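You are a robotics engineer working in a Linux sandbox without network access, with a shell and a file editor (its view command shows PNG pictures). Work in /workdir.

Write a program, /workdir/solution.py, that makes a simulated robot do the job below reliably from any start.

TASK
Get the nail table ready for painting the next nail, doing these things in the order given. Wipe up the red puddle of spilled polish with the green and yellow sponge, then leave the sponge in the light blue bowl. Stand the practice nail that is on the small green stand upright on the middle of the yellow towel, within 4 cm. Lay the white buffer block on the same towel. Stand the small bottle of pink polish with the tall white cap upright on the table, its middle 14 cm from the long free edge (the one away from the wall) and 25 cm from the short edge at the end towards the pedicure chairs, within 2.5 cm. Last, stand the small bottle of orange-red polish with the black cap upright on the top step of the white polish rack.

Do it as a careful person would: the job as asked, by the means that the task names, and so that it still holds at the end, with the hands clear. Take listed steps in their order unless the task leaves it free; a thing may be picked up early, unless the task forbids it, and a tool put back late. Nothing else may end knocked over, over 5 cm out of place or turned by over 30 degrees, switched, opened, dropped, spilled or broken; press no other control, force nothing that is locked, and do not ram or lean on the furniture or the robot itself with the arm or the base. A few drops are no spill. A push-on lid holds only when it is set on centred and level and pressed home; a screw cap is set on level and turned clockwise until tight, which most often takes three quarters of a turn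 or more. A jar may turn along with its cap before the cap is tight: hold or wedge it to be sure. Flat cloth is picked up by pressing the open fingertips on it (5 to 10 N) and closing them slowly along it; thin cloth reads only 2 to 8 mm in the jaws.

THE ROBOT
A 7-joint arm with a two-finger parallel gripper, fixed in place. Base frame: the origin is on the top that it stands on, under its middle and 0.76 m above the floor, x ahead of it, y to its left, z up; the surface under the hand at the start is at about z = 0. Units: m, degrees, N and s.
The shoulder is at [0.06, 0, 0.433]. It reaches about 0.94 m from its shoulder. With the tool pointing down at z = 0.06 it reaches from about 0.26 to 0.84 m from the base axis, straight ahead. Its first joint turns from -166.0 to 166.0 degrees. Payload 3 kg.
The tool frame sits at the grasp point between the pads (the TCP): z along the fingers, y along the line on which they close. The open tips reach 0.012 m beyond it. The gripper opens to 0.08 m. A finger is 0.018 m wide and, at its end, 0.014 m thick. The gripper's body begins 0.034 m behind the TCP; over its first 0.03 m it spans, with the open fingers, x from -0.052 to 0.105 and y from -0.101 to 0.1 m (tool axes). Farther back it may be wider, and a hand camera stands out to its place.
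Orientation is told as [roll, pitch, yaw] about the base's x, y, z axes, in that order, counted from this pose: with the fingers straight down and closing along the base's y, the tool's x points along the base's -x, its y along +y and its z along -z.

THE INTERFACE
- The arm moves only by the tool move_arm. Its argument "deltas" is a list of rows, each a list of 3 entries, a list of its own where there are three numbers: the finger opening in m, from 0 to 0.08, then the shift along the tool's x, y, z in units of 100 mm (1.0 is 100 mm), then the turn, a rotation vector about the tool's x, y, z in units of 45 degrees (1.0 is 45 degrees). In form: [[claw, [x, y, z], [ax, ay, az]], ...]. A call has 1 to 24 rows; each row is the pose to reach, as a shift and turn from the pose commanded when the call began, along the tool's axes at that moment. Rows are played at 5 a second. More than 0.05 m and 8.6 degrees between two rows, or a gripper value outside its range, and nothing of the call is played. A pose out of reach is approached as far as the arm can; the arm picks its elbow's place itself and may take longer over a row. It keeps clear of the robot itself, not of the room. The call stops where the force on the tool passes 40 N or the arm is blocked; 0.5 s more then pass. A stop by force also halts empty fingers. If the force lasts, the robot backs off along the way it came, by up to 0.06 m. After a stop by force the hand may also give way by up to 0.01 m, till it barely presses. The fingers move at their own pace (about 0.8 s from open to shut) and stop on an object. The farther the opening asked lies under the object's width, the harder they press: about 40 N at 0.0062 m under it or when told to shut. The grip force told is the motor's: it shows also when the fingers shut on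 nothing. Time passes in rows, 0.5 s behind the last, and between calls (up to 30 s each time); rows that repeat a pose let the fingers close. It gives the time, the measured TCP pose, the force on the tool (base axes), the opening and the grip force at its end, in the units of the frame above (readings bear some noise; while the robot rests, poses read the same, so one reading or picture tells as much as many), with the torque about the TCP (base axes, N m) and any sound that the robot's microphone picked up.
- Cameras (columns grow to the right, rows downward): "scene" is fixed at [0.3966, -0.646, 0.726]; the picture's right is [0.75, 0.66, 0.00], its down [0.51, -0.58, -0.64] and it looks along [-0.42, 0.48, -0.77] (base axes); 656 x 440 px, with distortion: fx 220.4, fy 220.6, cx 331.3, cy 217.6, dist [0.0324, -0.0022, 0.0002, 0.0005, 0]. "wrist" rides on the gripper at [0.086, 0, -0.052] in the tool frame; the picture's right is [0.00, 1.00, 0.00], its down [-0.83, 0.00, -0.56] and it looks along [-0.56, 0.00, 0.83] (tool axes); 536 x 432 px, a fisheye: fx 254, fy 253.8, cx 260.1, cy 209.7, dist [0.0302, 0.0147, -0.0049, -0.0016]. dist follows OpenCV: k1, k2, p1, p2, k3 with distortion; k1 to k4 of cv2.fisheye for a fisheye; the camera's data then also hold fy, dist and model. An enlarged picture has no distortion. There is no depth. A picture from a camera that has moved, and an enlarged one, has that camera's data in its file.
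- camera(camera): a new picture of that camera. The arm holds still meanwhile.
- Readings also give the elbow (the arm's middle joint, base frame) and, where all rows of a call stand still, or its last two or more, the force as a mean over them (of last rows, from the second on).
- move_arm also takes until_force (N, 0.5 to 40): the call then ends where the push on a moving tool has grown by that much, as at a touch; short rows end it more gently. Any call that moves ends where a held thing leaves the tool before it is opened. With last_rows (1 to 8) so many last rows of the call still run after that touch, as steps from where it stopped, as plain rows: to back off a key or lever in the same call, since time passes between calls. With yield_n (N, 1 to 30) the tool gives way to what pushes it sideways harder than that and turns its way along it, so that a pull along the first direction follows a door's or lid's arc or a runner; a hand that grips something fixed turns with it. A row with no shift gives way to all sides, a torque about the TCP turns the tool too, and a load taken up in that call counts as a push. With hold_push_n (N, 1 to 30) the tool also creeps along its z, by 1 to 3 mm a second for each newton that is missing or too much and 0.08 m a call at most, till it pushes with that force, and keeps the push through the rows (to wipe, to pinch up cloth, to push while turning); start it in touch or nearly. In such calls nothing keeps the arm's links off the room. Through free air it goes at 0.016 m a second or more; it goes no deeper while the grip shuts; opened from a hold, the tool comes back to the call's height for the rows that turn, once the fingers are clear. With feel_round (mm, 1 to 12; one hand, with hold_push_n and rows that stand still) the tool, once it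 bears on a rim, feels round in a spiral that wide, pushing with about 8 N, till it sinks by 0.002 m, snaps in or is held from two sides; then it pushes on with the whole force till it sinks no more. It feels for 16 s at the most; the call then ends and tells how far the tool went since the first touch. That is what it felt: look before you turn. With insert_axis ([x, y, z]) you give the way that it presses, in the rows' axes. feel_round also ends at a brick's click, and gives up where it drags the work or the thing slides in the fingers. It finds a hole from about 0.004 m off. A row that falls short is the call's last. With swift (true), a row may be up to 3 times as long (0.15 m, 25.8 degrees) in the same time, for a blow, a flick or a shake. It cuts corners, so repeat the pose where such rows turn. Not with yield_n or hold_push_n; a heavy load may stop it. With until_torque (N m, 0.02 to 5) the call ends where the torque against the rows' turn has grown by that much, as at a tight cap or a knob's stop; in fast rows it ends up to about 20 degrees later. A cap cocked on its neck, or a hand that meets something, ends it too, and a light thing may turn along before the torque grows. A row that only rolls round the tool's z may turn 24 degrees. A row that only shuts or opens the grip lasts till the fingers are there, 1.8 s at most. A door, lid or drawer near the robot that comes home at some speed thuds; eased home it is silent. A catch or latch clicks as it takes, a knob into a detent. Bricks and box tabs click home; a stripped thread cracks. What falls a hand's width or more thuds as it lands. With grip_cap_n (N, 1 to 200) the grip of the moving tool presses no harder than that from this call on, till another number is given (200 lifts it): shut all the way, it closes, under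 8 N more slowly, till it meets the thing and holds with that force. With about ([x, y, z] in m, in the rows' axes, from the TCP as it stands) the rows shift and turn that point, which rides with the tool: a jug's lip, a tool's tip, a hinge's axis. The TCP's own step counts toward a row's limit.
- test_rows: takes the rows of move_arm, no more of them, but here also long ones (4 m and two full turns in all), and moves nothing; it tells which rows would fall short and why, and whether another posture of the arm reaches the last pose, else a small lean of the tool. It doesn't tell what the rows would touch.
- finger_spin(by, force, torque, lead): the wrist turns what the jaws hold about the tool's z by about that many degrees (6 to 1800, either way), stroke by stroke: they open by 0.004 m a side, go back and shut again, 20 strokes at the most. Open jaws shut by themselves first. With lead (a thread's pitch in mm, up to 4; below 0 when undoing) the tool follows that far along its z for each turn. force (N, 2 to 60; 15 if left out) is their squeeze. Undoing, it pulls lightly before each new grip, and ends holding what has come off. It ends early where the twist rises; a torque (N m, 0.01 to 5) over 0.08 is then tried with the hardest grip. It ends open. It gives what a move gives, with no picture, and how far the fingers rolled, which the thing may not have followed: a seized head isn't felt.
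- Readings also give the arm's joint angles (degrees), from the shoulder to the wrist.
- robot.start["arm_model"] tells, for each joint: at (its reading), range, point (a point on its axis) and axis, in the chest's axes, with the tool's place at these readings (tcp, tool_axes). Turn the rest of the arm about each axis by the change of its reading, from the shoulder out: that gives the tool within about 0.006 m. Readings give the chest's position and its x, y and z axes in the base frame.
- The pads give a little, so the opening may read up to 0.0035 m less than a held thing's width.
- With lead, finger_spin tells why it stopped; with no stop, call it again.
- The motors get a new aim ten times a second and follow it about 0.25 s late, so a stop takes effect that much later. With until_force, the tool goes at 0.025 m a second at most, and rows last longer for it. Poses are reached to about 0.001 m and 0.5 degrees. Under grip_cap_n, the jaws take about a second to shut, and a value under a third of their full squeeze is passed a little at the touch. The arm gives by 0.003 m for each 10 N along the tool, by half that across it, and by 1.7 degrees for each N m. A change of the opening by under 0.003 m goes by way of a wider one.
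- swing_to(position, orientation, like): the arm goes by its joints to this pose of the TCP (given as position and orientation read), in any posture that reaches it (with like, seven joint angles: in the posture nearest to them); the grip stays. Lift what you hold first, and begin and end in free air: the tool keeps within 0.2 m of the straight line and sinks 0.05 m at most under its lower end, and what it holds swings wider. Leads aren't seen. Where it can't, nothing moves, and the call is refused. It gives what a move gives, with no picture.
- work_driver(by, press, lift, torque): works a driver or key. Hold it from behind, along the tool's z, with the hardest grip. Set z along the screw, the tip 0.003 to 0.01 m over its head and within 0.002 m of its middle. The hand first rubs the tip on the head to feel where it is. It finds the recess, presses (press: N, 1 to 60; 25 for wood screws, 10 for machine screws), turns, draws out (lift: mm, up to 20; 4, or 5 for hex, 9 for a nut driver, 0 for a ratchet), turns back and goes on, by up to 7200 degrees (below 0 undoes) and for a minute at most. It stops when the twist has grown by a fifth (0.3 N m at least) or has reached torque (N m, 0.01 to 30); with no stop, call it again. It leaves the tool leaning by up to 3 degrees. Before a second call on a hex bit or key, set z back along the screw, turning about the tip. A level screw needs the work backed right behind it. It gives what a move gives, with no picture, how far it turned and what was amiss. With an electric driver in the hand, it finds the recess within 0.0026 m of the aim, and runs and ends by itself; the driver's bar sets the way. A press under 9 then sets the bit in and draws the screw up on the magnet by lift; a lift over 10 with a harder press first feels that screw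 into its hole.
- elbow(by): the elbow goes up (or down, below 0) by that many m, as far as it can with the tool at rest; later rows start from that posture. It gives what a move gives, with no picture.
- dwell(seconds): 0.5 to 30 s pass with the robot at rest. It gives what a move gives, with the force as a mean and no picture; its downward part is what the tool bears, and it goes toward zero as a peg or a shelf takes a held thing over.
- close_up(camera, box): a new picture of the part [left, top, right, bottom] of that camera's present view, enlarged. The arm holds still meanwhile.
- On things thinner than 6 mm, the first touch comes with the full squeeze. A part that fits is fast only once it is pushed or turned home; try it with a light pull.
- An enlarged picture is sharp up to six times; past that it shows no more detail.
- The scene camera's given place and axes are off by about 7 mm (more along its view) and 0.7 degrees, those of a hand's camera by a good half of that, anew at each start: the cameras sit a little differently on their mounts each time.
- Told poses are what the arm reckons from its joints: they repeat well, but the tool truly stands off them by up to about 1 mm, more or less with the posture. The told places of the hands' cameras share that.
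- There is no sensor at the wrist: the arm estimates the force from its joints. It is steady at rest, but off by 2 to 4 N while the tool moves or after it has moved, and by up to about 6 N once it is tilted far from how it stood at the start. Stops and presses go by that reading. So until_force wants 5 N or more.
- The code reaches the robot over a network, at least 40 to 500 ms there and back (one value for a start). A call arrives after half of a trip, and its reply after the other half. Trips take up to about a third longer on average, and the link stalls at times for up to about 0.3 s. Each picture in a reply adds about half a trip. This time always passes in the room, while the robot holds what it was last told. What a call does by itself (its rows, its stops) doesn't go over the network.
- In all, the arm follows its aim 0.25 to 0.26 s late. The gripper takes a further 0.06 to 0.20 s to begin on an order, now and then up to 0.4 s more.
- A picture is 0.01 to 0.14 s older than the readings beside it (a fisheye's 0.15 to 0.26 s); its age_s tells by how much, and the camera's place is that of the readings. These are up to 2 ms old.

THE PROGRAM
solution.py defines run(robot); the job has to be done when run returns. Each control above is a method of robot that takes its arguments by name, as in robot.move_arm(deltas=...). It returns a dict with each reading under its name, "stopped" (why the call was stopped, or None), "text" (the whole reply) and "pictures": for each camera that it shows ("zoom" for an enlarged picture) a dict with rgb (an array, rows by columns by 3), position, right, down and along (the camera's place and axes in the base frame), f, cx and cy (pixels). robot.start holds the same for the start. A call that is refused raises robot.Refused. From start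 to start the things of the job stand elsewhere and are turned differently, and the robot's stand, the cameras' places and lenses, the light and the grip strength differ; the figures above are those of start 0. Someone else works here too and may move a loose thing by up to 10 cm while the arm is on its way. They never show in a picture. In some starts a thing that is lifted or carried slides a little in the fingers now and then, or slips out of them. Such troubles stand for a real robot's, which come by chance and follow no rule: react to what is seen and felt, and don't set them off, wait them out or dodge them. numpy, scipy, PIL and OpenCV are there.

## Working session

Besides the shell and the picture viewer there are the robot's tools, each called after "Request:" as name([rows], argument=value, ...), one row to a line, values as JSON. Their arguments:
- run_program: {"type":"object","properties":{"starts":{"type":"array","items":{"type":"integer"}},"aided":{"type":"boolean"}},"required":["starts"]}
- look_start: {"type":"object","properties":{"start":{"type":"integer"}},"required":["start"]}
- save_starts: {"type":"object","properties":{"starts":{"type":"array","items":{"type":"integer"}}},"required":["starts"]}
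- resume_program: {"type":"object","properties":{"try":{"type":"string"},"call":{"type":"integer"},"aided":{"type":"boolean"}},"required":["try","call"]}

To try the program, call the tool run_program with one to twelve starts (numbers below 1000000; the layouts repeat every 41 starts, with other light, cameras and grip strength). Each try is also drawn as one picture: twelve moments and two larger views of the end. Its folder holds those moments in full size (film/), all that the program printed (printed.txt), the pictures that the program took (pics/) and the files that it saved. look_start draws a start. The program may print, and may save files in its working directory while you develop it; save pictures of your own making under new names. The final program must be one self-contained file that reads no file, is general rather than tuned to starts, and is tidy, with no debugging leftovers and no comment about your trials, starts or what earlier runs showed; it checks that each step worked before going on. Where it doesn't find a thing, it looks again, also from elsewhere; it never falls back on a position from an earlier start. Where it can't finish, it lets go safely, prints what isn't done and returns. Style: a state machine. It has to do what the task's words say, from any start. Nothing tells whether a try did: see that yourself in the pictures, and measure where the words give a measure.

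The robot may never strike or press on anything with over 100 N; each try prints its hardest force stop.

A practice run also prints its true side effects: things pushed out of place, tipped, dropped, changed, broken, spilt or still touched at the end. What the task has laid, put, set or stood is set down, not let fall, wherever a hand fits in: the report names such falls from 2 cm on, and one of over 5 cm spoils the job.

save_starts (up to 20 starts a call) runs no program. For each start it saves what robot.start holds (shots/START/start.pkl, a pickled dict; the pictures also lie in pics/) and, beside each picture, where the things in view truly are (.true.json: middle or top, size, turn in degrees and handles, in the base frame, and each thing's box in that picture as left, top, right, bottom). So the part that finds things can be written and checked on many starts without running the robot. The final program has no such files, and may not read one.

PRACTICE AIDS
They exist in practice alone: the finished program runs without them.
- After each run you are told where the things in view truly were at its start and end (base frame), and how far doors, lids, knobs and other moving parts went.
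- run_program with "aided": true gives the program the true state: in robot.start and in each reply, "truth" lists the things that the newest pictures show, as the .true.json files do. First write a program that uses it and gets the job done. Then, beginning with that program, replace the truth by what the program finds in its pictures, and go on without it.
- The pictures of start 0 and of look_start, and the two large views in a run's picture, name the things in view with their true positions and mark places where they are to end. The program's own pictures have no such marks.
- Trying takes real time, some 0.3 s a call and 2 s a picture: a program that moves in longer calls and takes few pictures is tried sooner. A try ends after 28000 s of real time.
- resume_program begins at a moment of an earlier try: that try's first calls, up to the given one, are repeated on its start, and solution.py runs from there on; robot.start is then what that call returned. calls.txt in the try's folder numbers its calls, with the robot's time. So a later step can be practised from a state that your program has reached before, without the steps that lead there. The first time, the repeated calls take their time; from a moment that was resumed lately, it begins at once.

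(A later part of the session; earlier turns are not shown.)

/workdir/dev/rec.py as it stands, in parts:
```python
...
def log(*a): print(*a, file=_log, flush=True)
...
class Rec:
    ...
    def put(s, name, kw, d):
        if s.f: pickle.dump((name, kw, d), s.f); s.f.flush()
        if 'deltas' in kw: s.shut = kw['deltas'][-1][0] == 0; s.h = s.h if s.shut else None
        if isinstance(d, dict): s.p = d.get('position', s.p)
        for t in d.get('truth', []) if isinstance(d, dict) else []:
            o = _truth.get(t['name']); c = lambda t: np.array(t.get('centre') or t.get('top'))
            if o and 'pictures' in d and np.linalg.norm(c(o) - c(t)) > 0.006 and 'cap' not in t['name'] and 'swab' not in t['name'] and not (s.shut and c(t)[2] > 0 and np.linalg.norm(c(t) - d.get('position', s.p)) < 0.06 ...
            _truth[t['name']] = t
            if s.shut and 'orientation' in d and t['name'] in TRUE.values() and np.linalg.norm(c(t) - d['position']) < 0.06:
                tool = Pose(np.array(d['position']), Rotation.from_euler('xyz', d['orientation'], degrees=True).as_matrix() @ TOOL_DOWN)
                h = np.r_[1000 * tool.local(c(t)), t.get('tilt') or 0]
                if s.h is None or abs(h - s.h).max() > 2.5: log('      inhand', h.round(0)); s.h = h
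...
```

Request:
run_program(starts=[0,5,9,14,16,17,20,35], aided=true)

```text
start 0: the program ran to its end; ended at 214 s after 113 calls; force stops 0; side effects: none; picture: runs/012_start0/film.png
truly, at the start (base frame, m): sponge middle [0.327, 0.041, 0.016]; soak bowl middle [0.23, -0.255, 0.028], turned 100.0 degrees; practice nail on the green stand middle [0.422, 0.316, 0.013], turned 147.0 degrees; yellow hand towel middle [0.287, 0.782, 0.003], its own corners [[0.133, 0.632, 0.003], [0.415, 0.627, 0.003], [0.431, 0.914, 0.003], [0.148, 0.92, 0.003]], 100% lying open; white buffer block middle [0.087, 0.411, 0.013], turned -21.0 degrees; pink polish middle [0.2, 0.3, 0.025], turned -90.0 degrees; nail table top [0.255, 0.225, 0.0], turned 0.0 degrees; coral polish middle [0.26, 0.23, 0.025], turned -70.0 degrees; top step of the polish rack top [0.585, 0.14, 0.061], turned 0.0 degrees; nail lamp key middle [0.36, 0.5, 0.099], slid to -0.0 (shut 0.0, open 0.002); pink polish brush cap middle [0.2, 0.3, 0.042], turned -90.0 degrees; coral polish brush cap middle [0.26, 0.23, 0.042], turned -70.0 degrees; nail lamp middle [0.4, 0.5, 0.049], turned 0.0 degrees; practice nail on the gold stand middle [0.185, 0.14, 0.013], turned 0.0 degrees; black polish brush cap middle [0.523, 0.27, 0.054], turned -88.0 degrees
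truly, at the end (base frame, m): sponge middle [0.23, -0.255, 0.037]; soak bowl middle [0.23, -0.255, 0.028], turned 99.0 degrees; practice nail on the green stand middle [0.288, 0.777, 0.018], turned 81.0 degrees; yellow hand towel middle [0.287, 0.782, 0.003], its own corners [[0.133, 0.632, 0.003], [0.415, 0.627, 0.003], [0.431, 0.914, 0.003], [0.148, 0.92, 0.003]], 100% lying open; white buffer block middle [0.212, 0.72, 0.018], turned -34.0 degrees; pink polish middle [0.019, 0.7, 0.025], turned -59.0 degrees; nail table top [0.255, 0.225, 0.0], turned 0.0 degrees; coral polish middle [0.581, 0.247, 0.087], turned 177.0 degrees; top step of the polish rack top [0.585, 0.14, 0.061], turned 0.0 degrees; mint polish brush cap middle [0.523, 0.14, 0.054], turned -101.0 degrees; taupe polish brush cap middle [0.587, 0.18, 0.104], turned -95.0 degrees; white polish brush cap middle [0.523, 0.205, 0.054], turned -84.0 degrees; teal polish brush cap middle [0.587, 0.125, 0.104], turned -94.0 degrees; coral polish brush cap middle [0.581, 0.247, 0.104], turned 177.0 degrees; navy polish brush cap middle [0.523, 0.075, 0.054], turned -82.0 degrees; black polish brush cap middle [0.523, 0.27, 0.054], turned -88.0 degrees
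truly, parts that move: nail lamp key slides from 0 (shut) to 2 (open) mm: -0 at the start, -0 to -0 on the way, -0 at the end; sanitiser spray trigger turns from 0 (shut) to 20 (open) degrees: -0 at the start, -0 to -0 on the way, -0 at the end; massage lotion pump slides from 0 (shut) to 13 (open) mm: -0 at the start, -0 to -0 on the way, -0 at the end; dial turns from 0 (shut) to 355 (open) degrees: 0 at the start, 0 to 0 on the way, 0 at the end
WITHDRAW: the hand did not get there (None)
The table is ready.

start 5: the program ran to its end; ended at 118 s after 69 calls; force stops 0; side effects: sponge was laid on the spill, not wiped over it; picture: runs/012_start5/film.png
truly, at the start (base frame, m): sponge middle [0.119, -0.229, 0.016]; soak bowl middle [0.285, -0.446, 0.028], turned 174.0 degrees; practice nail on the green stand middle [0.379, 0.153, 0.013], turned -132.0 degrees; yellow hand towel middle [0.287, 0.582, 0.003], its own corners [[0.133, 0.432, 0.003], [0.415, 0.427, 0.003], [0.431, 0.714, 0.003], [0.148, 0.72, 0.003]], 100% lying open; white buffer block middle [0.207, 0.372, 0.013], turned 154.0 degrees; pink polish middle [0.2, 0.1, 0.025], turned -90.0 degrees; nail table top [0.255, 0.025, 0.0], turned 0.0 degrees; coral polish middle [0.26, 0.03, 0.025], turned -70.0 degrees; top step of the polish rack top [0.585, -0.06, 0.061], turned 0.0 degrees; black polish brush cap middle [0.523, 0.07, 0.054], turned -88.0 degrees; taupe polish brush cap middle [0.587, -0.02, 0.104], turned -95.0 degrees; nail lamp key middle [0.36, 0.3, 0.099], slid to -0.0 (shut 0.0, open 0.002); white polish brush cap middle [0.523, 0.005, 0.054], turned -84.0 degrees; black polish middle [0.523, 0.07, 0.037], turned -88.0 degrees; nail lamp middle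 [0.4, 0.3, 0.049], turned 0.0 degrees; taupe polish middle [0.587, -0.02, 0.087], turned -95.0 degrees
truly, at the end (base frame, m): sponge middle [0.119, -0.229, 0.016]; soak bowl middle [0.285, -0.446, 0.028], turned 174.0 degrees; practice nail on the green stand middle [0.379, 0.153, 0.013], turned -132.0 degrees; yellow hand towel middle [0.287, 0.582, 0.003], its own corners [[0.133, 0.432, 0.003], [0.415, 0.427, 0.003], [0.431, 0.714, 0.003], [0.148, 0.72, 0.003]], 100% lying open; white buffer block middle [0.207, 0.372, 0.013], turned 154.0 degrees; pink polish middle [0.2, 0.1, 0.025], turned -90.0 degrees; nail table top [0.255, 0.025, 0.0], turned 0.0 degrees; coral polish middle [0.26, 0.03, 0.025], turned -70.0 degrees; top step of the polish rack top [0.585, -0.06, 0.061], turned 0.0 degrees; sanitiser spray trigger middle [0.404, -0.49, 0.18], turned to -0.0 degrees (shut 0.0, open 20.0); polish remover cap middle [0.57, -0.3, 0.124], turned -90.0 degrees; cotton swab middle [0.325, -0.26, 0.003], turned 0.0 degrees; cotton swab middle [0.325, -0.282, 0.003], turned 4.0 degrees; plum polish brush cap middle [0.523, -0.19, 0.054], turned -90.0 degrees; remover dish middle [0.42, -0.29, 0.017], turned 0.0 degrees; cotton swab middle [0.325, -0.303, 0.003], turned 8.0 degrees
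truly, parts that move: nail lamp key slides from 0 (shut) to 2 (open) mm: -0 at the start, -0 to -0 on the way, -0 at the end; sanitiser spray trigger turns from 0 (shut) to 20 (open) degrees: -0 at the start, -0 to -0 on the way, -0 at the end; massage lotion pump slides from 0 (shut) to 13 (open) mm: -0 at the start, -0 to -0 on the way, -0 at the end
REACH: the hand has no room to take the sponge
REACH: the hand has no room to take the sponge
REACH: the hand has no room to take the sponge
REACH: the hand has no room to take the sponge
REACH: the hand has no room to take the sponge
REACH: the hand has no room to take the sponge
REACH: the hand has no room to take the sponge
Not done: wipe up the puddle; leave the sponge in the bowl; stand the practice nail on the middle of the towel; lay the buffer block on the towel; stand the pink polish at its place; stand the orange-red polish on the rack's top step.

start 9: the program ran to its end; ended at 231 s after 124 calls; force stops 0; side effects: none; picture: runs/012_start9/film.png
truly, at the start (base frame, m): sponge middle [0.391, -0.05, 0.016]; soak bowl middle [0.23, -0.297, 0.028], turned 6.0 degrees; practice nail on the green stand middle [0.337, 0.292, 0.013], turned -129.0 degrees; yellow hand towel middle [0.287, 0.732, 0.003], its own corners [[0.133, 0.582, 0.003], [0.415, 0.577, 0.003], [0.431, 0.864, 0.003], [0.148, 0.87, 0.003]], 100% lying open; white buffer block middle [0.427, 0.294, 0.013], turned -30.0 degrees; pink polish middle [0.2, 0.25, 0.025], turned -90.0 degrees; nail table top [0.255, 0.175, 0.0], turned 0.0 degrees; coral polish middle [0.26, 0.18, 0.025], turned -70.0 degrees; top step of the polish rack top [0.585, 0.09, 0.061], turned 0.0 degrees; teal polish brush cap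 middle [0.587, 0.075, 0.104], turned -94.0 degrees; taupe polish brush cap middle [0.587, 0.13, 0.104], turned -95.0 degrees; yellow polish brush cap middle [0.587, 0.02, 0.104], turned -80.0 degrees; mint polish brush cap middle [0.523, 0.09, 0.054], turned -101.0 degrees; lilac polish brush cap middle [0.587, -0.035, 0.104], turned -100.0 degrees; navy polish brush cap middle [0.523, 0.025, 0.054], turned -82.0 degrees; white polish brush cap middle [0.523, 0.155, 0.054], turned -84.0 degrees
truly, at the end (base frame, m): sponge middle [0.23, -0.297, 0.037]; soak bowl middle [0.23, -0.297, 0.028], turned 6.0 degrees; practice nail on the green stand middle [0.291, 0.74, 0.018], turned -103.0 degrees; yellow hand towel middle [0.287, 0.732, 0.003], its own corners [[0.133, 0.582, 0.003], [0.415, 0.577, 0.003], [0.431, 0.864, 0.004], [0.148, 0.87, 0.003]], 100% lying open; white buffer block middle [0.284, 0.666, 0.018], turned -35.0 degrees; pink polish middle [0.021, 0.656, 0.025], turned -50.0 degrees; nail table top [0.255, 0.175, 0.0], turned 0.0 degrees; coral polish middle [0.3, 0.266, 0.025], turned -131.0 degrees; top step of the polish rack top [0.585, 0.09, 0.061], turned 0.0 degrees; coral polish brush cap middle [0.3, 0.266, 0.042], turned -131.0 degrees; nail lamp key middle [0.36, 0.45, 0.099], slid to -0.0 (shut 0.0, open 0.002); black polish brush cap middle [0.523, 0.22, 0.054], turned -88.0 degrees; nail lamp middle [0.4, 0.45, 0.049], turned 0.0 degrees; white polish brush cap middle [0.523, 0.155, 0.054], turned -84.0 degrees; black polish middle [0.523, 0.22, 0.037], turned -88.0 degrees; practice nail on the gold stand middle [0.185, 0.09, 0.013], turned 0.0 degrees
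truly, parts that move: nail lamp key slides from 0 (shut) to 2 (open) mm: -0 at the start, -0 to -0 on the way, -0 at the end; sanitiser spray trigger turns from 0 (shut) to 20 (open) degrees: -0 at the start, -0 to -0 on the way, -0 at the end; massage lotion pump slides from 0 (shut) to 13 (open) mm: -0 at the start, -0 to -0 on the way, -0 at the end; dial turns from 0 (shut) to 355 (open) degrees: 0 at the start, 0 to 0 on the way, 0 at the end
CARRY: the hand did not get there (stopped in row 11: the arm was blocked (forearm on something outside); the commanded pose is now the measured one)
CARRY: the hand did not get there (stopped in row 1: the arm was blocked (forearm on something outside); the commanded pose is now the measured one)
CARRY: the hand did not get there (stopped in row 1: the arm was blocked (forearm on something outside); the commanded pose is now the measured one)
CARRY: the hand did not get there (stopped in row 1: the arm was blocked (forearm on something outside); the commanded pose is now the measured one)
CARRY: the hand did not get there (stopped in row 1: the arm was blocked (forearm on something outside); the commanded pose is now the measured one)
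CARRY: the hand did not get there (stopped in row 1: the arm was blocked (forearm on something outside); the commanded pose is now the measured one)
CARRY: the hand did not get there (stopped in row 1: the arm was blocked (forearm on something outside); the commanded pose is now the measured one)
WITHDRAW: the hand did not get there (None)
Not done: stand the orange-red polish on the rack's top step.

start 14: the program ran to its end; ended at 185 s after 125 calls; force stops 0; side effects: none; picture: runs/012_start14/film.png
truly, at the start (base frame, m): sponge middle [0.095, -0.262, 0.016]; soak bowl middle [0.258, -0.544, 0.028], turned -6.0 degrees; practice nail on the green stand middle [0.436, -0.051, 0.013], turned -96.0 degrees; yellow hand towel middle [0.287, 0.482, 0.003], its own corners [[0.133, 0.332, 0.003], [0.415, 0.327, 0.003], [0.431, 0.614, 0.003], [0.148, 0.62, 0.003]], 100% lying open; white buffer block middle [0.277, 0.06, 0.013], turned 7.0 degrees; pink polish middle [0.2, 0.0, 0.025], turned -90.0 degrees; nail table top [0.255, -0.075, 0.0], turned 0.0 degrees; coral polish middle [0.26, -0.07, 0.025], turned -70.0 degrees; top step of the polish rack top [0.585, -0.16, 0.061], turned 0.0 degrees; massage lotion pump middle [0.561, 0.44, 0.156], slid to -0.0 (shut 0.0, open 0.013); nail lamp key middle [0.36, 0.2, 0.099], slid to -0.0 (shut 0.0, open 0.002); nail lamp plug middle [0.624, 0.37, 0.2], turned -90.0 degrees; nail lamp middle [0.4, 0.2, 0.049], turned 0.0 degrees; massage lotion bottle middle [0.575, 0.44, 0.061], turned -90.0 degrees; lotion cup middle [0.46, 0.6, 0.025], turned 0.0 degrees; nail lamp cord middle [0.584, 0.307, 0.036]
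truly, at the end (base frame, m): sponge middle [0.254, -0.552, 0.043]; soak bowl middle [0.258, -0.544, 0.028], turned -6.0 degrees; practice nail on the green stand middle [0.395, 0.446, 0.019], turned -42.0 degrees; yellow hand towel middle [0.287, 0.482, 0.003], its own corners [[0.134, 0.332, 0.003], [0.415, 0.328, 0.003], [0.431, 0.612, 0.003], [0.148, 0.62, 0.003]], 100% lying open; white buffer block middle [0.277, 0.06, 0.013], turned 7.0 degrees; pink polish middle [0.2, 0.0, 0.025], turned -90.0 degrees; nail table top [0.255, -0.075, 0.0], turned 0.0 degrees; coral polish middle [0.26, -0.07, 0.025], turned -70.0 degrees; top step of the polish rack top [0.585, -0.16, 0.061], turned 0.0 degrees; nail lamp key middle [0.36, 0.2, 0.099], slid to -0.0 (shut 0.0, open 0.002); nail lamp middle [0.4, 0.2, 0.049], turned 0.0 degrees; nail lamp plug middle [0.624, 0.37, 0.2], turned -90.0 degrees; nail lamp cord middle [0.584, 0.307, 0.036]; pink polish brush cap middle [0.2, 0.0, 0.042], turned -90.0 degrees; massage lotion bottle middle [0.575, 0.44, 0.061], turned -90.0 degrees
truly, parts that move: massage lotion pump slides from 0 (shut) to 13 (open) mm: -0 at the start, -0 to -0 on the way, -0 at the end; nail lamp key slides from 0 (shut) to 2 (open) mm: -0 at the start, -0 to -0 on the way, -0 at the end; sanitiser spray trigger turns from 0 (shut) to 20 (open) degrees: -0 at the start, -0 to -0 on the way, -0 at the end; dial turns from 0 (shut) to 355 (open) degrees: 0 at the start, 0 to 0 on the way, 0 at the end
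CARRY: the towel is seen at a new place each time
CARRY: the towel is seen at a new place each time
CARRY: the towel is seen at a new place each time
CARRY: the towel is seen at a new place each time
CARRY: the towel is seen at a new place each time
CARRY: the towel is seen at a new place each time
CARRY: the towel is seen at a new place each time
Not done: stand the practice nail on the middle of the towel; lay the buffer block on the towel; stand the pink polish at its place; stand the orange-red polish on the rack's top step.

start 16: the program ran to its end; ended at 215 s after 115 calls; force stops 0; side effects: none; picture: runs/012_start16/film.png
truly, at the start (base frame, m): sponge middle [0.299, -0.18, 0.016]; soak bowl middle [0.191, -0.327, 0.028], turned -179.0 degrees; practice nail on the green stand middle [0.327, 0.131, 0.013], turned -15.0 degrees; yellow hand towel middle [0.287, 0.582, 0.003], its own corners [[0.133, 0.432, 0.003], [0.415, 0.427, 0.003], [0.431, 0.714, 0.003], [0.148, 0.72, 0.003]], 100% lying open; white buffer block middle [-0.021, 0.24, 0.013], turned 156.0 degrees; pink polish middle [0.2, 0.1, 0.025], turned -90.0 degrees; nail table top [0.255, 0.025, 0.0], turned 0.0 degrees; coral polish middle [0.26, 0.03, 0.025], turned -70.0 degrees; top step of the polish rack top [0.562, 0.008, 0.061], turned 16.0 degrees; taupe polish brush cap middle [0.553, 0.047, 0.104], turned -79.0 degrees; teal polish brush cap middle [0.568, -0.005, 0.104], turned -78.0 degrees; yellow polish brush cap middle [0.583, -0.058, 0.104], turned -63.0 degrees; taupe polish middle [0.553, 0.047, 0.087], turned -79.0 degrees; teal polish middle [0.568, -0.005, 0.087], turned -78.0 degrees; mint polish brush cap middle [0.502, -0.009,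 0.054], turned -85.0 degrees; yellow polish middle [0.583, -0.058, 0.087], turned -63.0 degrees
truly, at the end (base frame, m): sponge middle [0.192, -0.325, 0.036]; soak bowl middle [0.192, -0.326, 0.028], turned -179.0 degrees; practice nail on the green stand middle [0.292, 0.589, 0.018], turned 31.0 degrees; yellow hand towel middle [0.287, 0.582, 0.003], its own corners [[0.133, 0.432, 0.003], [0.415, 0.428, 0.003], [0.431, 0.714, 0.004], [0.149, 0.719, 0.003]], 100% lying open; white buffer block middle [0.285, 0.516, 0.018], turned 176.0 degrees; pink polish middle [0.023, 0.502, 0.025], turned -23.0 degrees; nail table top [0.255, 0.025, 0.0], turned 0.0 degrees; coral polish middle [0.533, 0.116, 0.087], turned 78.0 degrees; top step of the polish rack top [0.562, 0.008, 0.061], turned 16.0 degrees; coral polish brush cap middle [0.533, 0.116, 0.104], turned 78.0 degrees; taupe polish brush cap middle [0.553, 0.047, 0.104], turned -79.0 degrees; black polish brush cap middle [0.466, 0.116, 0.054], turned -71.0 degrees; white polish brush cap middle [0.484, 0.053, 0.054], turned -67.0 degrees; teal polish brush cap middle [0.568, -0.005, 0.104], turned -78.0 degrees; taupe polish middle [0.553, 0.047, 0.087], turned -79.0 degrees; mint polish brush cap middle [0.502, -0.009, 0.054], turned -85.0 degrees
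truly, parts that move: nail lamp key slides from 0 (shut) to 2 (open) mm: -0 at the start, -0 to -0 on the way, -0 at the end; sanitiser spray trigger turns from 0 (shut) to 20 (open) degrees: -0 at the start, -0 to -0 on the way, -0 at the end; massage lotion pump slides from 0 (shut) to 13 (open) mm: -0 at the start, -0 to -0 on the way, -0 at the end; dial turns from 0 (shut) to 355 (open) degrees: 0 at the start, 0 to 0 on the way, 0 at the end
The table is ready.

start 17: the program ran to its end; ended at 255 s after 127 calls; force stops 0; side effects: nail old was dropped, not set down; practice nail on the green stand was let fall 6 cm into its place; picture: runs/012_start17/film.png
truly, at the start (base frame, m): sponge middle [0.412, 0.067, 0.016]; soak bowl middle [0.26, -0.192, 0.028], turned 15.0 degrees; practice nail on the green stand middle [0.291, 0.38, 0.013], turned -16.0 degrees; yellow hand towel middle [0.287, 0.832, 0.003], its own corners [[0.133, 0.682, 0.003], [0.415, 0.677, 0.003], [0.431, 0.964, 0.003], [0.148, 0.97, 0.003]], 100% lying open; white buffer block middle [0.02, 0.506, 0.013], turned -72.0 degrees; pink polish middle [0.2, 0.35, 0.025], turned -90.0 degrees; nail table top [0.255, 0.275, 0.0], turned 0.0 degrees; coral polish middle [0.26, 0.28, 0.025], turned -70.0 degrees; top step of the polish rack top [0.585, 0.19, 0.061], turned 0.0 degrees; yellow polish brush cap middle [0.587, 0.12, 0.104], turned -80.0 degrees; teal polish brush cap middle [0.587, 0.175, 0.104], turned -94.0 degrees; lilac polish brush cap middle [0.587, 0.065, 0.104], turned -100.0 degrees; navy polish brush cap middle [0.523, 0.125, 0.054], turned -82.0 degrees; taupe polish brush cap middle [0.587, 0.23, 0.104], turned -95.0 degrees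; mint polish brush cap middle [0.523, 0.19, 0.054], turned -101.0 degrees; plum polish brush cap middle [0.523, 0.06, 0.054], turned -90.0 degrees
truly, at the end (base frame, m): sponge middle [0.26, -0.192, 0.036]; soak bowl middle [0.26, -0.192, 0.028], turned 15.0 degrees; practice nail on the green stand middle [0.291, 0.822, 0.018], turned -105.0 degrees; yellow hand towel middle [0.287, 0.832, 0.003], its own corners [[0.133, 0.682, 0.003], [0.415, 0.677, 0.003], [0.431, 0.964, 0.003], [0.148, 0.97, 0.003]], 100% lying open; white buffer block middle [0.02, 0.506, 0.013], turned -72.0 degrees; pink polish middle [0.2, 0.35, 0.025], turned -90.0 degrees; nail table top [0.255, 0.275, 0.0], turned 0.0 degrees; coral polish middle [0.26, 0.28, 0.025], turned -70.0 degrees; top step of the polish rack top [0.585, 0.19, 0.061], turned 0.0 degrees; pink polish brush cap middle [0.2, 0.35, 0.042], turned -90.0 degrees; coral polish brush cap middle [0.26, 0.28, 0.042], turned -70.0 degrees; nail lamp key middle [0.36, 0.55, 0.099], slid to -0.0 (shut 0.0, open 0.002); practice nail on the gold stand middle [0.185, 0.19, 0.013], turned 0.0 degrees; practice nail on the grey stand middle [0.197, 0.115, 0.013], turned 0.0 degrees; nail lamp middle [0.4, 0.55, 0.049], turned 0.0 degrees; black polish brush cap middle [0.523, 0.32, 0.054], turned -88.0 degrees
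truly, parts that move: sanitiser spray trigger turns from 0 (shut) to 20 (open) degrees: -0 at the start, -0 to -0 on the way, -0 at the end; nail lamp key slides from 0 (shut) to 2 (open) mm: -0 at the start, -0 to -0 on the way, -0 at the end; dial turns from 0 (shut) to 355 (open) degrees: 0 at the start, 0 to 0 on the way, 0 at the end; massage lotion pump slides from 0 (shut) to 13 (open) mm: -0 at the start, -0 to -0 on the way, -0 at the end
SET_DOWN: the practice nail has left the fingers
REACH: the hand has no room to take the practice nail
REACH: the hand has no room to take the practice nail
REACH: the hand has no room to take the practice nail
REACH: the hand has no room to take the practice nail
REACH: the hand has no room to take the practice nail
REACH: the hand has no room to take the practice nail
Not done: stand the practice nail on the middle of the towel; lay the buffer block on the towel; stand the pink polish at its place; stand the orange-red polish on the rack's top step.

start 20: the program ran to its end; ended at 212 s after 112 calls; force stops 0; side effects: none; picture: runs/012_start20/film.png
truly, at the start (base frame, m): sponge middle [0.24, -0.131, 0.016]; soak bowl middle [-0.001, -0.285, 0.028], turned -111.0 degrees; practice nail on the green stand middle [0.46, 0.098, 0.013], turned -45.0 degrees; yellow hand towel middle [0.756, 0.421, 0.003], its own corners [[0.541, 0.424, 0.003], [0.737, 0.221, 0.003], [0.951, 0.413, 0.003], [0.755, 0.617, 0.003]], 100% lying open; white buffer block middle [0.577, 0.277, 0.013], turned 50.0 degrees; pink polish middle [0.353, 0.142, 0.025], turned -135.0 degrees; nail table top [0.339, 0.05, 0.0], turned -45.0 degrees; coral polish middle [0.346, 0.05, 0.025], turned -115.0 degrees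; top step of the polish rack top [0.502, -0.225, 0.061], turned -48.0 degrees; teal polish brush cap middle [0.492, -0.237, 0.104], turned -142.0 degrees; taupe polish brush cap middle [0.533, -0.2, 0.104], turned -143.0 degrees; yellow polish brush cap middle [0.451, -0.273, 0.104], turned -127.0 degrees; mint polish brush cap middle [0.46, -0.179, 0.054], turned -149.0 degrees; lilac polish brush cap middle [0.411, -0.31, 0.104], turned -147.0 degrees; teal polish middle [0.492, -0.237, 0.087], turned -142.0 degrees; taupe polish middle [0.533, -0.2, 0.087], turned -143.0 degrees
truly, at the end (base frame, m): sponge middle [-0.003, -0.275, 0.043]; soak bowl middle [-0.001, -0.285, 0.028], turned -111.0 degrees; yellow hand towel middle [0.755, 0.422, 0.003], its own corners [[0.545, 0.42, 0.003], [0.736, 0.223, 0.003], [0.947, 0.412, 0.004], [0.755, 0.617, 0.003]], 100% lying open; white buffer block middle [0.711, 0.377, 0.018], turned 162.0 degrees; pink polish middle [0.51, 0.554, 0.025], turned -108.0 degrees; nail table top [0.339, 0.05, 0.0], turned -45.0 degrees; coral polish middle [0.583, -0.153, 0.087], turned 56.0 degrees; top step of the polish rack top [0.502, -0.225, 0.061], turned -48.0 degrees; taupe polish brush cap middle [0.533, -0.2, 0.104], turned -143.0 degrees; teal polish brush cap middle [0.492, -0.237, 0.104], turned -142.0 degrees; coral polish brush cap middle [0.583, -0.153, 0.104], turned 56.0 degrees; mint polish brush cap middle [0.46, -0.179, 0.054], turned -149.0 degrees; white polish brush cap middle [0.508, -0.135, 0.054], turned -131.0 degrees; yellow polish brush cap middle [0.451, -0.273, 0.104], turned -127.0 degrees; navy polish brush cap middle [0.412, -0.223, 0.054], turned -130.0 degrees; taupe polish middle [0.533, -0.2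, 0.087], turned -143.0 degrees
truly, parts that move: sanitiser spray trigger turns from 0 (shut) to 20 (open) degrees: -0 at the start, -0 to -0 on the way, -0 at the end; nail lamp key slides from 0 (shut) to 2 (open) mm: -0 at the start, -0 to -0 on the way, -0 at the end; dial turns from 0 (shut) to 355 (open) degrees: 0 at the start, 0 to 0 on the way, 0 at the end
The table is ready.

start 35: the program ran to its end; ended at 351 s after 183 calls; force stops 2, the hardest at 40 N; side effects: pressed on wallx+ with the arm or base; picture: runs/012_start35/film.png
truly, at the start (base frame, m): sponge middle [0.096, -0.352, 0.016]; soak bowl middle [0.108, -0.496, 0.028], turned -89.0 degrees; practice nail on the green stand middle [0.342, -0.064, 0.013], turned -79.0 degrees; yellow hand towel middle [0.287, 0.382, 0.003], its own corners [[0.133, 0.232, 0.003], [0.415, 0.227, 0.003], [0.431, 0.514, 0.003], [0.148, 0.52, 0.003]], 100% lying open; white buffer block middle [0.411, -0.077, 0.013], turned -104.0 degrees; pink polish middle [0.2, -0.1, 0.025], turned -90.0 degrees; nail table top [0.255, -0.175, 0.0], turned 0.0 degrees; coral polish middle [0.26, -0.17, 0.025], turned -70.0 degrees; top step of the polish rack top [0.58, -0.229, 0.061], turned 0.0 degrees; taupe polish brush cap middle [0.582, -0.189, 0.104], turned -95.0 degrees; black polish brush cap middle [0.519, -0.099, 0.054], turned -88.0 degrees; white polish brush cap middle [0.518, -0.164, 0.054], turned -84.0 degrees; teal polish brush cap middle [0.582, -0.244, 0.104], turned -95.0 degrees; taupe polish middle [0.582, -0.189, 0.087], turned -95.0 degrees; mint polish brush cap middle [0.518, -0.229, 0.054], turned -101.0 degrees; black polish middle [0.519, -0.099, 0.037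], turned -88.0 degrees
truly, at the end (base frame, m): sponge middle [0.109, -0.496, 0.036]; soak bowl middle [0.108, -0.496, 0.028], turned -89.0 degrees; practice nail on the green stand middle [0.295, 0.371, 0.018], turned -36.0 degrees; yellow hand towel middle [0.293, 0.381, 0.003], its own corners [[0.137, 0.237, 0.003], [0.417, 0.231, 0.003], [0.436, 0.505, 0.003], [0.156, 0.516, 0.003]], 100% lying open; white buffer block middle [0.367, 0.368, 0.018], turned -64.0 degrees; nail table top [0.255, -0.175, 0.0], turned 0.0 degrees; coral polish middle [0.299, -0.23, 0.025], turned 170.0 degrees; top step of the polish rack top [0.58, -0.229, 0.061], turned 0.0 degrees; coral polish brush cap middle [0.299, -0.23, 0.042], turned 170.0 degrees; navy polish brush cap middle [0.518, -0.294, 0.054], turned -82.0 degrees; mint polish brush cap middle [0.518, -0.229, 0.054], turned -101.0 degrees; teal polish brush cap middle [0.582, -0.244, 0.104], turned -95.0 degrees; yellow polish brush cap middle [0.582, -0.299, 0.104], turned -80.0 degrees; plum polish brush cap middle [0.517, -0.359, 0.054], turned -90.0 degrees; white polish brush cap middle [0.518, -0.164, 0.054], turned -84.0 degrees; taupe polish brush cap middle [0.582, -0.189, 0.104], turned -95.0 degrees
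truly, parts that move: nail lamp key slides from 0 (shut) to 2 (open) mm: -0 at the start, -0 to -0 on the way, -0 at the end; sanitiser spray trigger turns from 0 (shut) to 20 (open) degrees: -0 at the start, -0 to -0 on the way, -0 at the end; massage lotion pump slides from 0 (shut) to 13 (open) mm: -0 at the start, -0 to -0 on the way, -0 at the end; dial turns from 0 (shut) to 355 (open) degrees: 0 at the start, 0 to 0 on the way, 0 at the end
CARRY: the practice nail has left the fingers
CARRY: the hand did not get there (stopped in row 8: the arm was blocked (forearm on something outside); the commanded pose is now the measured one)
CARRY: the hand did not get there (stopped in row 5: the arm was blocked (forearm on something outside); the commanded pose is now the measured one)
CARRY: the hand did not get there (stopped in row 5: the force on the tool passed its limit at 40 N (the readings are from after the stop); the commanded pose is now the measured one)
CARRY: the hand did not get there (stopped in row 5: the force on the tool passed its limit at 40 N (the readings are from after the stop); the commanded pose is now the measured one)
CARRY: the hand did not get there (stopped in row 5: the arm was blocked (forearm on something outside); the commanded pose is now the measured one)
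CARRY: the hand did not get there (stopped in row 5: the arm was blocked (forearm on something outside); the commanded pose is now the measured one)
CARRY: the hand did not get there (stopped in row 5: the arm was blocked (forearm on something outside); the commanded pose is now the measured one)
Not done: stand the orange-red polish on the rack's top step.
```

```bash
cd /workdir; for d in runs/012_*; do echo "== $d"; grep -n 'inhand\|truth\|!!!\|REFUSED\|Trace\|^GRIP\|^SET' $d/log.txt | sed 's/ cpu=.*//; s/  */ /g' | cut -c1-130 | tr '\n' ';' | sed 's/[0-9]*://g'; echo; done
```

```text
== runs/012_start0
GRIP [sponge]; inhand [10. 0. 11. 0.]; inhand [ 9. 0. 14. 0.]; inhand [ 9. 0. 10. 0.]; inhand [ 9. 0. 14. 0.];SET_DOWN [sponge]; inhand [ 8. -1. 47. 0.]; inhand [10. 1. 7. 0.]; inhand [11. 1. 10. 0.]; truth sponge [ 0.23 -0.256 0.031] -> [ 0.23 -0.255 0.037] tilt None;GRIP [practice nail]; inhand [-1. 0. 3. 0.];SET_DOWN [practice nail]; inhand [-6. -4. 48. 0.]; inhand [-1. -0. 3. 1.]; inhand [-1. -3. 18. 0.];GRIP [buffer block]; inhand [-7. -1. 4. 0.];SET_DOWN [buffer block];GRIP [pink polish]; inhand [-8. -0. 32. 0.];SET_DOWN [pink polish];GRIP [orange-red polish]; inhand [10. -1. 31. 1.];SET_DOWN [orange-red polish]; truth coral polish [0.581 0.248 0.1 ] -> [0.581 0.247 0.087] tilt 0;!!! Trouble('the hand did not get there (None)');
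== runs/012_start14
GRIP [sponge]; inhand [ 9. 0. 11. 0.]; inhand [ 8. 0. 14. 0.]; inhand [ 9. 0. 10. 0.]; inhand [ 8. -0. 15. 0.];SET_DOWN [sponge]; inhand [ 6. -1. 47. 0.]; inhand [9. 0. 8. 0.]; truth sponge [ 0.26 -0.545 0.03 ] -> [ 0.259 -0.543 0.036] tilt None; truth sponge [ 0.259 -0.543 0.036] -> [ 0.254 -0.552 0.043] tilt None;GRIP [practice nail]; inhand [ 1. -0. 1. 0.];!!! Trouble('the towel is seen at a new place each time');!!! Trouble('the towel is seen at a new place each time');!!! Trouble('the towel is seen at a new place each time');!!! Trouble('the towel is seen at a new place each time');!!! Trouble('the towel is seen at a new place each time');!!! Trouble('the towel is seen at a new place each time');!!! Trouble('the towel is seen at a new place each time');
== runs/012_start16
GRIP [sponge]; inhand [-1. 1. 9. 0.]; inhand [-1. 1. 12. 0.]; inhand [-1. 0. 8. 0.]; inhand [-1. 1. 6. 0.]; inhand [-1. 1. 12. 0.];SET_DOWN [sponge]; inhand [-5. -1. 45. 0.]; inhand [0. 1. 3. 0.]; truth sponge [ 0.192 -0.325 0.029] -> [ 0.192 -0.326 0.036] tilt None;GRIP [practice nail]; inhand [2. 1. 0. 0.];SET_DOWN [practice nail]; inhand [ 2. 10. 46. 0.]; inhand [1. 0. 2. 0.]; inhand [ 3. 10. 16. 0.]; truth white buffer block [-0.021 0.24 0.013] -> [0.01 0.268 0.013] tilt 0; truth white buffer block [0.01 0.268 0.013] -> [0.04 0.294 0.013] tilt 0;GRIP [buffer block]; inhand [ 8. 1. 11. 1.];SET_DOWN [buffer block];GRIP [pink polish]; inhand [-20. -1. 26. 2.];SET_DOWN [pink polish];GRIP [orange-red polish]; inhand [-15. -1. 29. 2.];SET_DOWN [orange-red polish];
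== runs/012_start17
GRIP [sponge]; inhand [10. 0. 12. 0.]; inhand [ 9. 0. 14. 0.]; inhand [ 9. 1. 11. 0.]; inhand [ 8. -0. 15. 0.];SET_DOWN [sponge]; inhand [ 8. -1. 47. 0.]; inhand [10. 0. 6. 0.]; truth sponge [ 0.261 -0.194 0.029] -> [ 0.26 -0.192 0.036] tilt None;GRIP [practice nail]; inhand [-1. -0. 2. 0.];SET_DOWN [practice nail]; inhand [ 5. 1. 50. 0.];!!! Trouble('the practice nail has left the fingers');!!! Trouble('the hand has no room to take the practice nail');!!! Trouble('the hand has no room to take the practice nail');!!! Trouble('the hand has no room to take the practice nail');!!! Trouble('the hand has no room to take the practice nail');!!! Trouble('the hand has no room to take the practice nail');!!! Trouble('the hand has no room to take the practice nail');
== runs/012_start20
GRIP [sponge]; inhand [-14. 0. 5. 0.]; inhand [-15. 0. 8. 0.]; inhand [-14. -0. 4. 0.]; inhand [-15. -0. 9. 0.];SET_DOWN [sponge]; inhand [-23. -2. 39. 0.]; inhand [-14. -0. 6. 0.]; inhand [-16. -3. 10. 0.]; truth sponge [ 0.001 -0.287 0.036] -> [-0.003 -0.275 0.043] tilt None;GRIP [practice nail]; inhand [2. 0. 2. 1.];SET_DOWN [practice nail]; inhand [ 6. 4. 48. 0.]; inhand [ 3. -1. 3. 1.]; inhand [ 2. 4. 18. 0.];GRIP [buffer block]; inhand [28. -0. 27. 0.];SET_DOWN [buffer block];GRIP [pink polish]; inhand [ 5. -0. 33. 1.];SET_DOWN [pink polish];GRIP [orange-red polish]; inhand [11. -0. 31. 1.];SET_DOWN [orange-red polish];
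== runs/012_start35
GRIP [sponge]; inhand [-3. -0. 9. 0.]; inhand [-2. -1. 12. 0.]; inhand [-2. -0. 9. 0.]; inhand [-1. -0. 7. 0.]; inhand [-2. -1. 12. 0.];SET_DOWN [sponge]; inhand [-0. -2. 45. 0.]; inhand [-2. -0. 6. 0.]; inhand [ 0. -1. 10. 0.];GRIP [practice nail]; inhand [ 2. -0. 2. 0.]; truth practice nail on the green stand [ 0.343 -0.071 0.093] -> [0.371 0.367 0.018] tilt 0;!!! Trouble('the practice nail has left the fingers');GRIP [practice nail]; inhand [ 7. -0. -2. 0.]; truth yellow hand towel [0.287 0.382 0.003] -> [0.293 0.381 0.003] tilt None;SET_DOWN [practice nail]; inhand [-2. 1. 45. 0.]; inhand [ 7. -0. -3. 0.]; inhand [-1. 2. 13. 0.];GRIP [buffer block]; inhand [8. 0. 9. 0.];SET_DOWN [buffer block];GRIP [pink polish]; inhand [-21. -0. 25. 2.];SET_DOWN [pink polish];GRIP [orange-red polish]; inhand [12. -0. 30. 1.];!!! Trouble('the hand did not get there (stopped in row  the arm was blocked (forearm on something outside); the commanded p;!!! Trouble('the hand did not get there (stopped in row  the arm was blocked (forearm on something outside); the commanded p;!!! Trouble('the hand did not get there (stopped in row  the force on the tool passed its limit at 40 N (the readings are fr;!!! Trouble('the hand did not get there (stopped in row  the force on the tool passed its limit at 40 N (the readings are fr;!!! Trouble('the hand did not get there (stopped in row  the arm was blocked (forearm on something outside); the commanded p;!!! Trouble('the hand did not get there (stopped in row  the arm was blocked (forearm on something outside); the commanded p;!!! Trouble('the hand did not get there (stopped in row  the arm was blocked (forearm on something outside); the commanded p;
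== runs/012_start5
!!! Trouble('the hand has no room to take the sponge');!!! Trouble('the hand has no room to take the sponge');!!! Trouble('the hand has no room to take the sponge');!!! Trouble('the hand has no room to take the sponge');!!! Trouble('the hand has no room to take the sponge');!!! Trouble('the hand has no room to take the sponge');!!! Trouble('the hand has no room to take the sponge');
== runs/012_start9
GRIP [sponge]; inhand [0. 0. 9. 0.]; inhand [-1. -0. 6. 0.]; inhand [ 1. 0. 12. 0.];SET_DOWN [sponge]; inhand [-1. -1. 45. 0.]; inhand [-0. 0. 4. 0.]; truth sponge [ 0.23 -0.296 0.029] -> [ 0.23 -0.297 0.036] tilt None;GRIP [practice nail]; inhand [2. 1. 2. 0.];SET_DOWN [practice nail]; inhand [14. 6. 45. 0.]; inhand [3. 0. 1. 0.]; inhand [12. 5. 15. 0.];GRIP [buffer block]; inhand [-3. -0. 3. 1.];SET_DOWN [buffer block];GRIP [pink polish]; inhand [-13. -1. 31. 2.];SET_DOWN [pink polish];GRIP [orange-red polish]; inhand [12. -1. 31. 1.];!!! Trouble('the hand did not get there (stopped in row  the arm was blocked (forearm on something outside); the commanded ;!!! Trouble('the hand did not get there (stopped in row  the arm was blocked (forearm on something outside); the commanded p;!!! Trouble('the hand did not get there (stopped in row  the arm was blocked (forearm on something outside); the commanded p;!!! Trouble('the hand did not get there (stopped in row  the arm was blocked (forearm on something outside); the commanded p;!!! Trouble('the hand did not get there (stopped in row  the arm was blocked (forearm on something outside); the commanded p;!!! Trouble('the hand did not get there (stopped in row  the arm was blocked (forearm on something outside); the commanded p;!!! Trouble('the hand did not get there (stopped in row  the arm was blocked (forearm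 on something outside); the commanded p;!!! Trouble('the hand did not get there (None)');
```

```bash
cd /workdir; sed -i "s/t\['name'\] in TRUE.values() and np/t['name'] in TRUE.values() and t['name'] not in ('soak bowl', 'yellow hand towel') and np/" dev/rec.py; cat > dev/lg <<'E'
#!/bin/bash
# lg folder pattern nlines [nth]
grep -m${4:-1} -A$3 "$2" /workdir/runs/$1/log.txt | tail -n $(($3+1)) | sed 's/move_//; s/ cpu=.*//; s/  */ /g; s/; the commanded.*//; s/stopped in row/STOP/; s/the force on the tool changed.*//' | cut -c1-170
E
chmod +x dev/lg; dev/lg 012_start9 'REACH .orange' 28; echo; dev/lg 012_start35 'REACH .orange' 32; echo;  dev/lg 012_start17 'REACH .practice' 34
```

```text
REACH [orange-red polish]
 grip plan p=[0.259 0.18 0.058] az=42 r=0.27 tw=-138 tilt=-20 hold [0. 0. 0.058] open 0.042 clear [0.0708]
 path n=128 top=0.14 clear=0.042
 93 20 t=180 p=[0.2195 0.3385 0.1379] F=[-0.4 -0.7 0. ] gap=0.0380 q=[ 56 15 6 159 -11 6 -38] 
 94 13 t=183 p=[0.273 0.1806 0.136 ] F=[1. 0.1 0. ] gap=0.0380 q=[ -33 21 56 164 -23 24 -134] 
 95 camera
 find orange-red polish n=1 score=0.85 [0.259 0.18 0. ] yaw=4 up=1.00 err [-1.4 -0.4]
GRIP [orange-red polish]
 96 2 t=184 p=[0.2658 0.1796 0.0987] F=[ 0.1 -1.2 1.4] gap=0.0420 q=[ -18 27 38 162 -33 18 -127] 
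 97 camera
 find orange-red polish n=1 score=0.89 [0.259 0.179 0. ] yaw=111 up=1.00 err [-1.2 -0.6]
 98 9 t=187 p=[0.2588 0.1792 0.0587] F=[ 0.3 -1.6 0.7] gap=0.0420 q=[ -5 35 24 158 -41 12 -121] {'until_force': 7} 
 99 2 t=189 p=[0.2589 0.1789 0.0587] F=[ 0.1 -1.9 0.6] gap=0.0209 q=[ -5 34 24 159 -42 11 -121] {'grip_cap_n': 20} 
 inhand [12. -1. 31. 1.]
 100 5 t=191 p=[0.2721 0.1793 0.1373] F=[ 0.6 -1.1 0. ] gap=0.0209 q=[ -34 20 57 165 -22 24 -135] 
CARRY [orange-red polish]
 chosen p=[0.585 0.199 0.119] az=21 r=0.56 tw=21 tilt=-20 clear [0.0098]
 101 elbow 0 t=192 p=[0.2725 0.1795 0.1376] F=[ 0.8 -0.2 -0.4] gap=0.0209 q=[ -9 12 41 165 6 23 -154] {'by': 0.3} 
 path n=98 top=0.20 clear=0.026
 102 20 t=197 p=[0.4071 0.1701 0.1825] F=[ 0.9 -1.5 0. ] gap=0.0209 q=[ -4 15 38 147 123 -4 -139] 
 103 11 t=200 p=[0.5571 0.1981 0.198 ] F=[-0.9 -1.7 0.7] gap=0.0209 q=[ 21 33 11 108 144 -26 -120] STOP 11: the arm was blocked (forearm on something outside)
!!! Trouble('the hand did not get there (STOP 11: the arm was blocked (forearm on something outside)
RECOVER [orange-red polish]
 104 1 t=201 p=[0.5548 0.1983 0.2072] F=[-0.4 -1.7 -1.3] gap=0.0209 q=[ 20 32 12 109 144 -27 -120] 
CARRY [orange-red polish]
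 chosen p=[0.585 0.199 0.119] az=21 r=0.56 tw=21 tilt=-20 clear [0.0098]
 path n=6 top=0.21 clear=0.026
 105 1 t=203 p=[0.5446 0.1993 0.2063] F=[-1. -0.8 -1.4] gap=0.0209 q=[ 21 31 12 111 143 -26 -118] STOP 1: the arm was blocked (forearm on something outside)
!!! Trouble('the hand did not get there (STOP 1: the arm was blocked (forearm on something outside)

REACH [orange-red polish]
 grip plan p=[ 0.26 -0.169 0.058] az=-40 r=0.26 tw=-161 tilt=-20 hold [0. 0. 0.058] open 0.042 clear [0.0526]
 146 elbow 0 t=285 p=[0.0116 0.3272 0.1329] F=[ 1.2 -1.1 0. ] gap=0.0381 q=[ 85 24 15 139 -14 58 3] {'by': 0.3} 
 path n=112 top=0.23 clear=0.048
 147 20 t=290 p=[ 0.3651 -0.0413 0.2296] F=[ 2.1 -1.2 2. ] gap=0.0381 q=[ 37 -22 -56 169 -28 30 -110] 
 148 8 t=292 p=[ 0.266 -0.1818 0.1376] F=[-0.7 -0.4 1.1] gap=0.0381 q=[ 63 -23 -120 162 -37 33 -140] 
 149 camera
 find orange-red polish n=1 score=0.84 [ 0.259 -0.17 0. ] yaw=111 up=1.00 err [-0.8 0.5]
GRIP [orange-red polish]
 150 2 t=294 p=[ 0.2642 -0.1754 0.0996] F=[-1.3 -0.3 0.9] gap=0.0422 q=[ 76 -30 -136 159 -49 28 -132] 
 151 camera
 find orange-red polish n=1 score=0.80 [ 0.259 -0.169 0. ] yaw=111 up=1.00 err [-1.4 0.9]
 152 9 t=297 p=[ 0.2584 -0.1695 0.0574] F=[-0.2 -0.7 2.4] gap=0.0422 q=[ 86 -38 -149 156 -61 23 -124] {'until_force': 7} 
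 153 2 t=299 p=[ 0.2581 -0.1695 0.0575] F=[-0.4 -0.7 2.7] gap=0.0211 q=[ 86 -38 -149 156 -61 23 -124] {'grip_cap_n': 20} 
 inhand [12. -0. 30. 1.]
 154 5 t=301 p=[ 0.2654 -0.1811 0.1368] F=[-0.1 -0.7 0.1] gap=0.0211 q=[ 64 -23 -121 162 -37 31 -141] 
CARRY [orange-red polish]
 chosen p=[ 0.58 -0.12 0.119] az=-13 r=0.53 tw=7 tilt=-20 clear [0.0089]
 155 elbow 0 t=302 p=[ 0.2657 -0.1812 0.1367] F=[ 0.2 -1. 0.8] gap=0.0211 q=[ 80 -15 -131 164 -19 27 -153] {'by': 0.3} 
 path n=87 top=0.20 clear=0.022
 156 20 t=307 p=[ 0.4282 -0.126 0.1852] F=[-1.2 -1.9 1.3] gap=0.0211 q=[ 98 -19 -114 163 41 -12 -70] 
 157 8 t=310 p=[ 0.5511 -0.1094 0.1978] F=[-0.3 -1.7 -1.5] gap=0.0211 q=[ 134 -35 -132 125 105 -31 -100] STOP 8: the arm was blocked (forearm on something outside)
!!! Trouble('the hand did not get there (STOP 8: the arm was blocked (forearm on something outside)
RECOVER [orange-red polish]
 158 1 t=311 p=[ 0.5499 -0.1085 0.2075] F=[-1.3 -1.5 -1.2] gap=0.0211 q=[ 133 -34 -130 125 107 -32 -102] 
CARRY [orange-red polish]
 chosen p=[ 0.58 -0.12 0.119] az=-13 r=0.53 tw=7 tilt=-20 clear [0.0089]
 159 elbow 0 t=312 p=[ 0.5503 -0.1093 0.2069] F=[-1.2 -2.5 1.4] gap=0.0211 q=[ 139 -31 -137 124 112 -28 -106] {'by': 0.3} the arm was blocked
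 path n=23 top=0.21 clear=0.022
 160 5 t=315 p=[ 0.5396 -0.1102 0.1972] F=[ 0.9 -0.9 0.3] gap=0.0211 q=[ 137 -31 -135 128 106 -27 -100] STOP 5: the arm was blocked (forearm on something outside)
!!! Trouble('the hand did not get there (STOP 5: the arm was blocked (forearm on something outside)
RECOVER [orange-red polish]
 161 1 t=316 p=[ 0.5378 -0.1102 0.2077] F=[ 0.4 0.7 -0.3] gap=0.0211 q=[ 134 -30 -133 128 109 -28 -103] 

REACH [practice nail]
 grip plan p=[0.292 0.38 0.016] az=59 r=0.45 tw=23 tilt=30 hold [0. 0. 0.0164] open 0.058 clear [0.0057]
 path n=131 top=0.19 clear=0.016
 48 20 t=101 p=[0.3379 0.3594 0.1905] F=[-0.4 0. 0.7] gap=0.0663 q=[ 47 22 2 126 9 60 12] 
 49 4 t=103 p=[0.3089 0.3922 0.093 ] F=[-0.3 -0.2 0.1] gap=0.0663 q=[ 50 38 5 119 8 53 12] 
 50 camera
 find practice nail n=1 score=0.80 [0.291 0.38 0. ] yaw=95 up=1.00 err [0.3 0.1]
GRIP [practice nail]
 51 2 t=106 p=[0.2993 0.3866 0.0581] F=[1. 0.9 0.7] gap=0.0633 q=[ 50 41 5 120 8 48 12] 
 52 camera
 find practice nail n=1 score=0.82 [0.292 0.38 0. ] yaw=95 up=1.00 err [0.8 0.2]
 53 9 t=110 p=[0.291 0.3804 0.0157] F=[0.5 0.4 0.1] gap=0.0580 q=[ 51 47 4 118 9 44 11] {'until_force': 7} 
 54 2 t=112 p=[0.2912 0.3803 0.0156] F=[0.6 0.4 0.5] gap=0.0360 q=[ 51 47 4 118 9 44 11] {'grip_cap_n': 15} 
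 inhand [-1. -0. 2. 0.]
 55 5 t=114 p=[0.3082 0.3922 0.0934] F=[-0.4 1.4 -0.4] gap=0.0360 q=[ 50 37 4 119 8 52 12] 
CARRY [practice nail]
 chosen p=[0.284 0.807 0.021] az=74 r=0.84 tw=-176 tilt=30 clear [0.0544]
 path n=131 top=0.19 clear=0.016
 56 20 t=118 p=[0.2631 0.491 0.1902] F=[ 1.2 0.1 -2.2] gap=0.0357 q=[ 62 24 12 126 -52 46 -44] 
 57 20 t=124 p=[0.2777 0.7867 0.1328] F=[ 0.1 -2. -1.9] gap=0.0357 q=[ 55 68 25 70 -56 21 -141] 
 58 1 t=125 p=[0.2773 0.7874 0.0987] F=[-0.8 -2.1 -2.4] gap=0.0357 q=[ 56 73 24 66 -57 20 -142] 
 59 camera
 find towel n=1 score=0.93 [0.291 0.832 0. ] yaw=85 up=1.00 err [ 4.2 -0. ]
SET_DOWN [practice nail]
 60 3 t=127 p=[0.2803 0.7954 0.0595] F=[-1.2 -1.9 -1.7] gap=0.0175 q=[ 58 82 25 56 -55 21 -146] STOP 3: the held thing left the tool
 inhand [ 5. 1. 50. 0.]
!!! Trouble('the practice nail has left the fingers')
RECOVER [practice nail]
 61 2 t=128 p=[0.2803 0.7961 0.0606] F=[-0.8 -1.1 -2.6] gap=0.0542 q=[ 58 82 25 56 -55 22 -147] 
 62 5 t=130 p=[0.2728 0.7769 0.1377] F=[ 1.2 -1.3 -0.8] gap=0.0542 q=[ 54 66 25 74 -57 20 -140] 
SEARCH [practice nail]
 chosen p=[0.289 0.376 0.216] az=59 r=0.44 tw=-181 tilt=0 clear [0.08]
 path n=55 top=0.22 clear=0.040
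 63 12 t=134 p=[0.2898 0.3752 0.2166] F=[ 0.1 0.5 -0.5] gap=0.0542 q=[ 8 10 48 149 -17 26 -169] 
 64 camera
```

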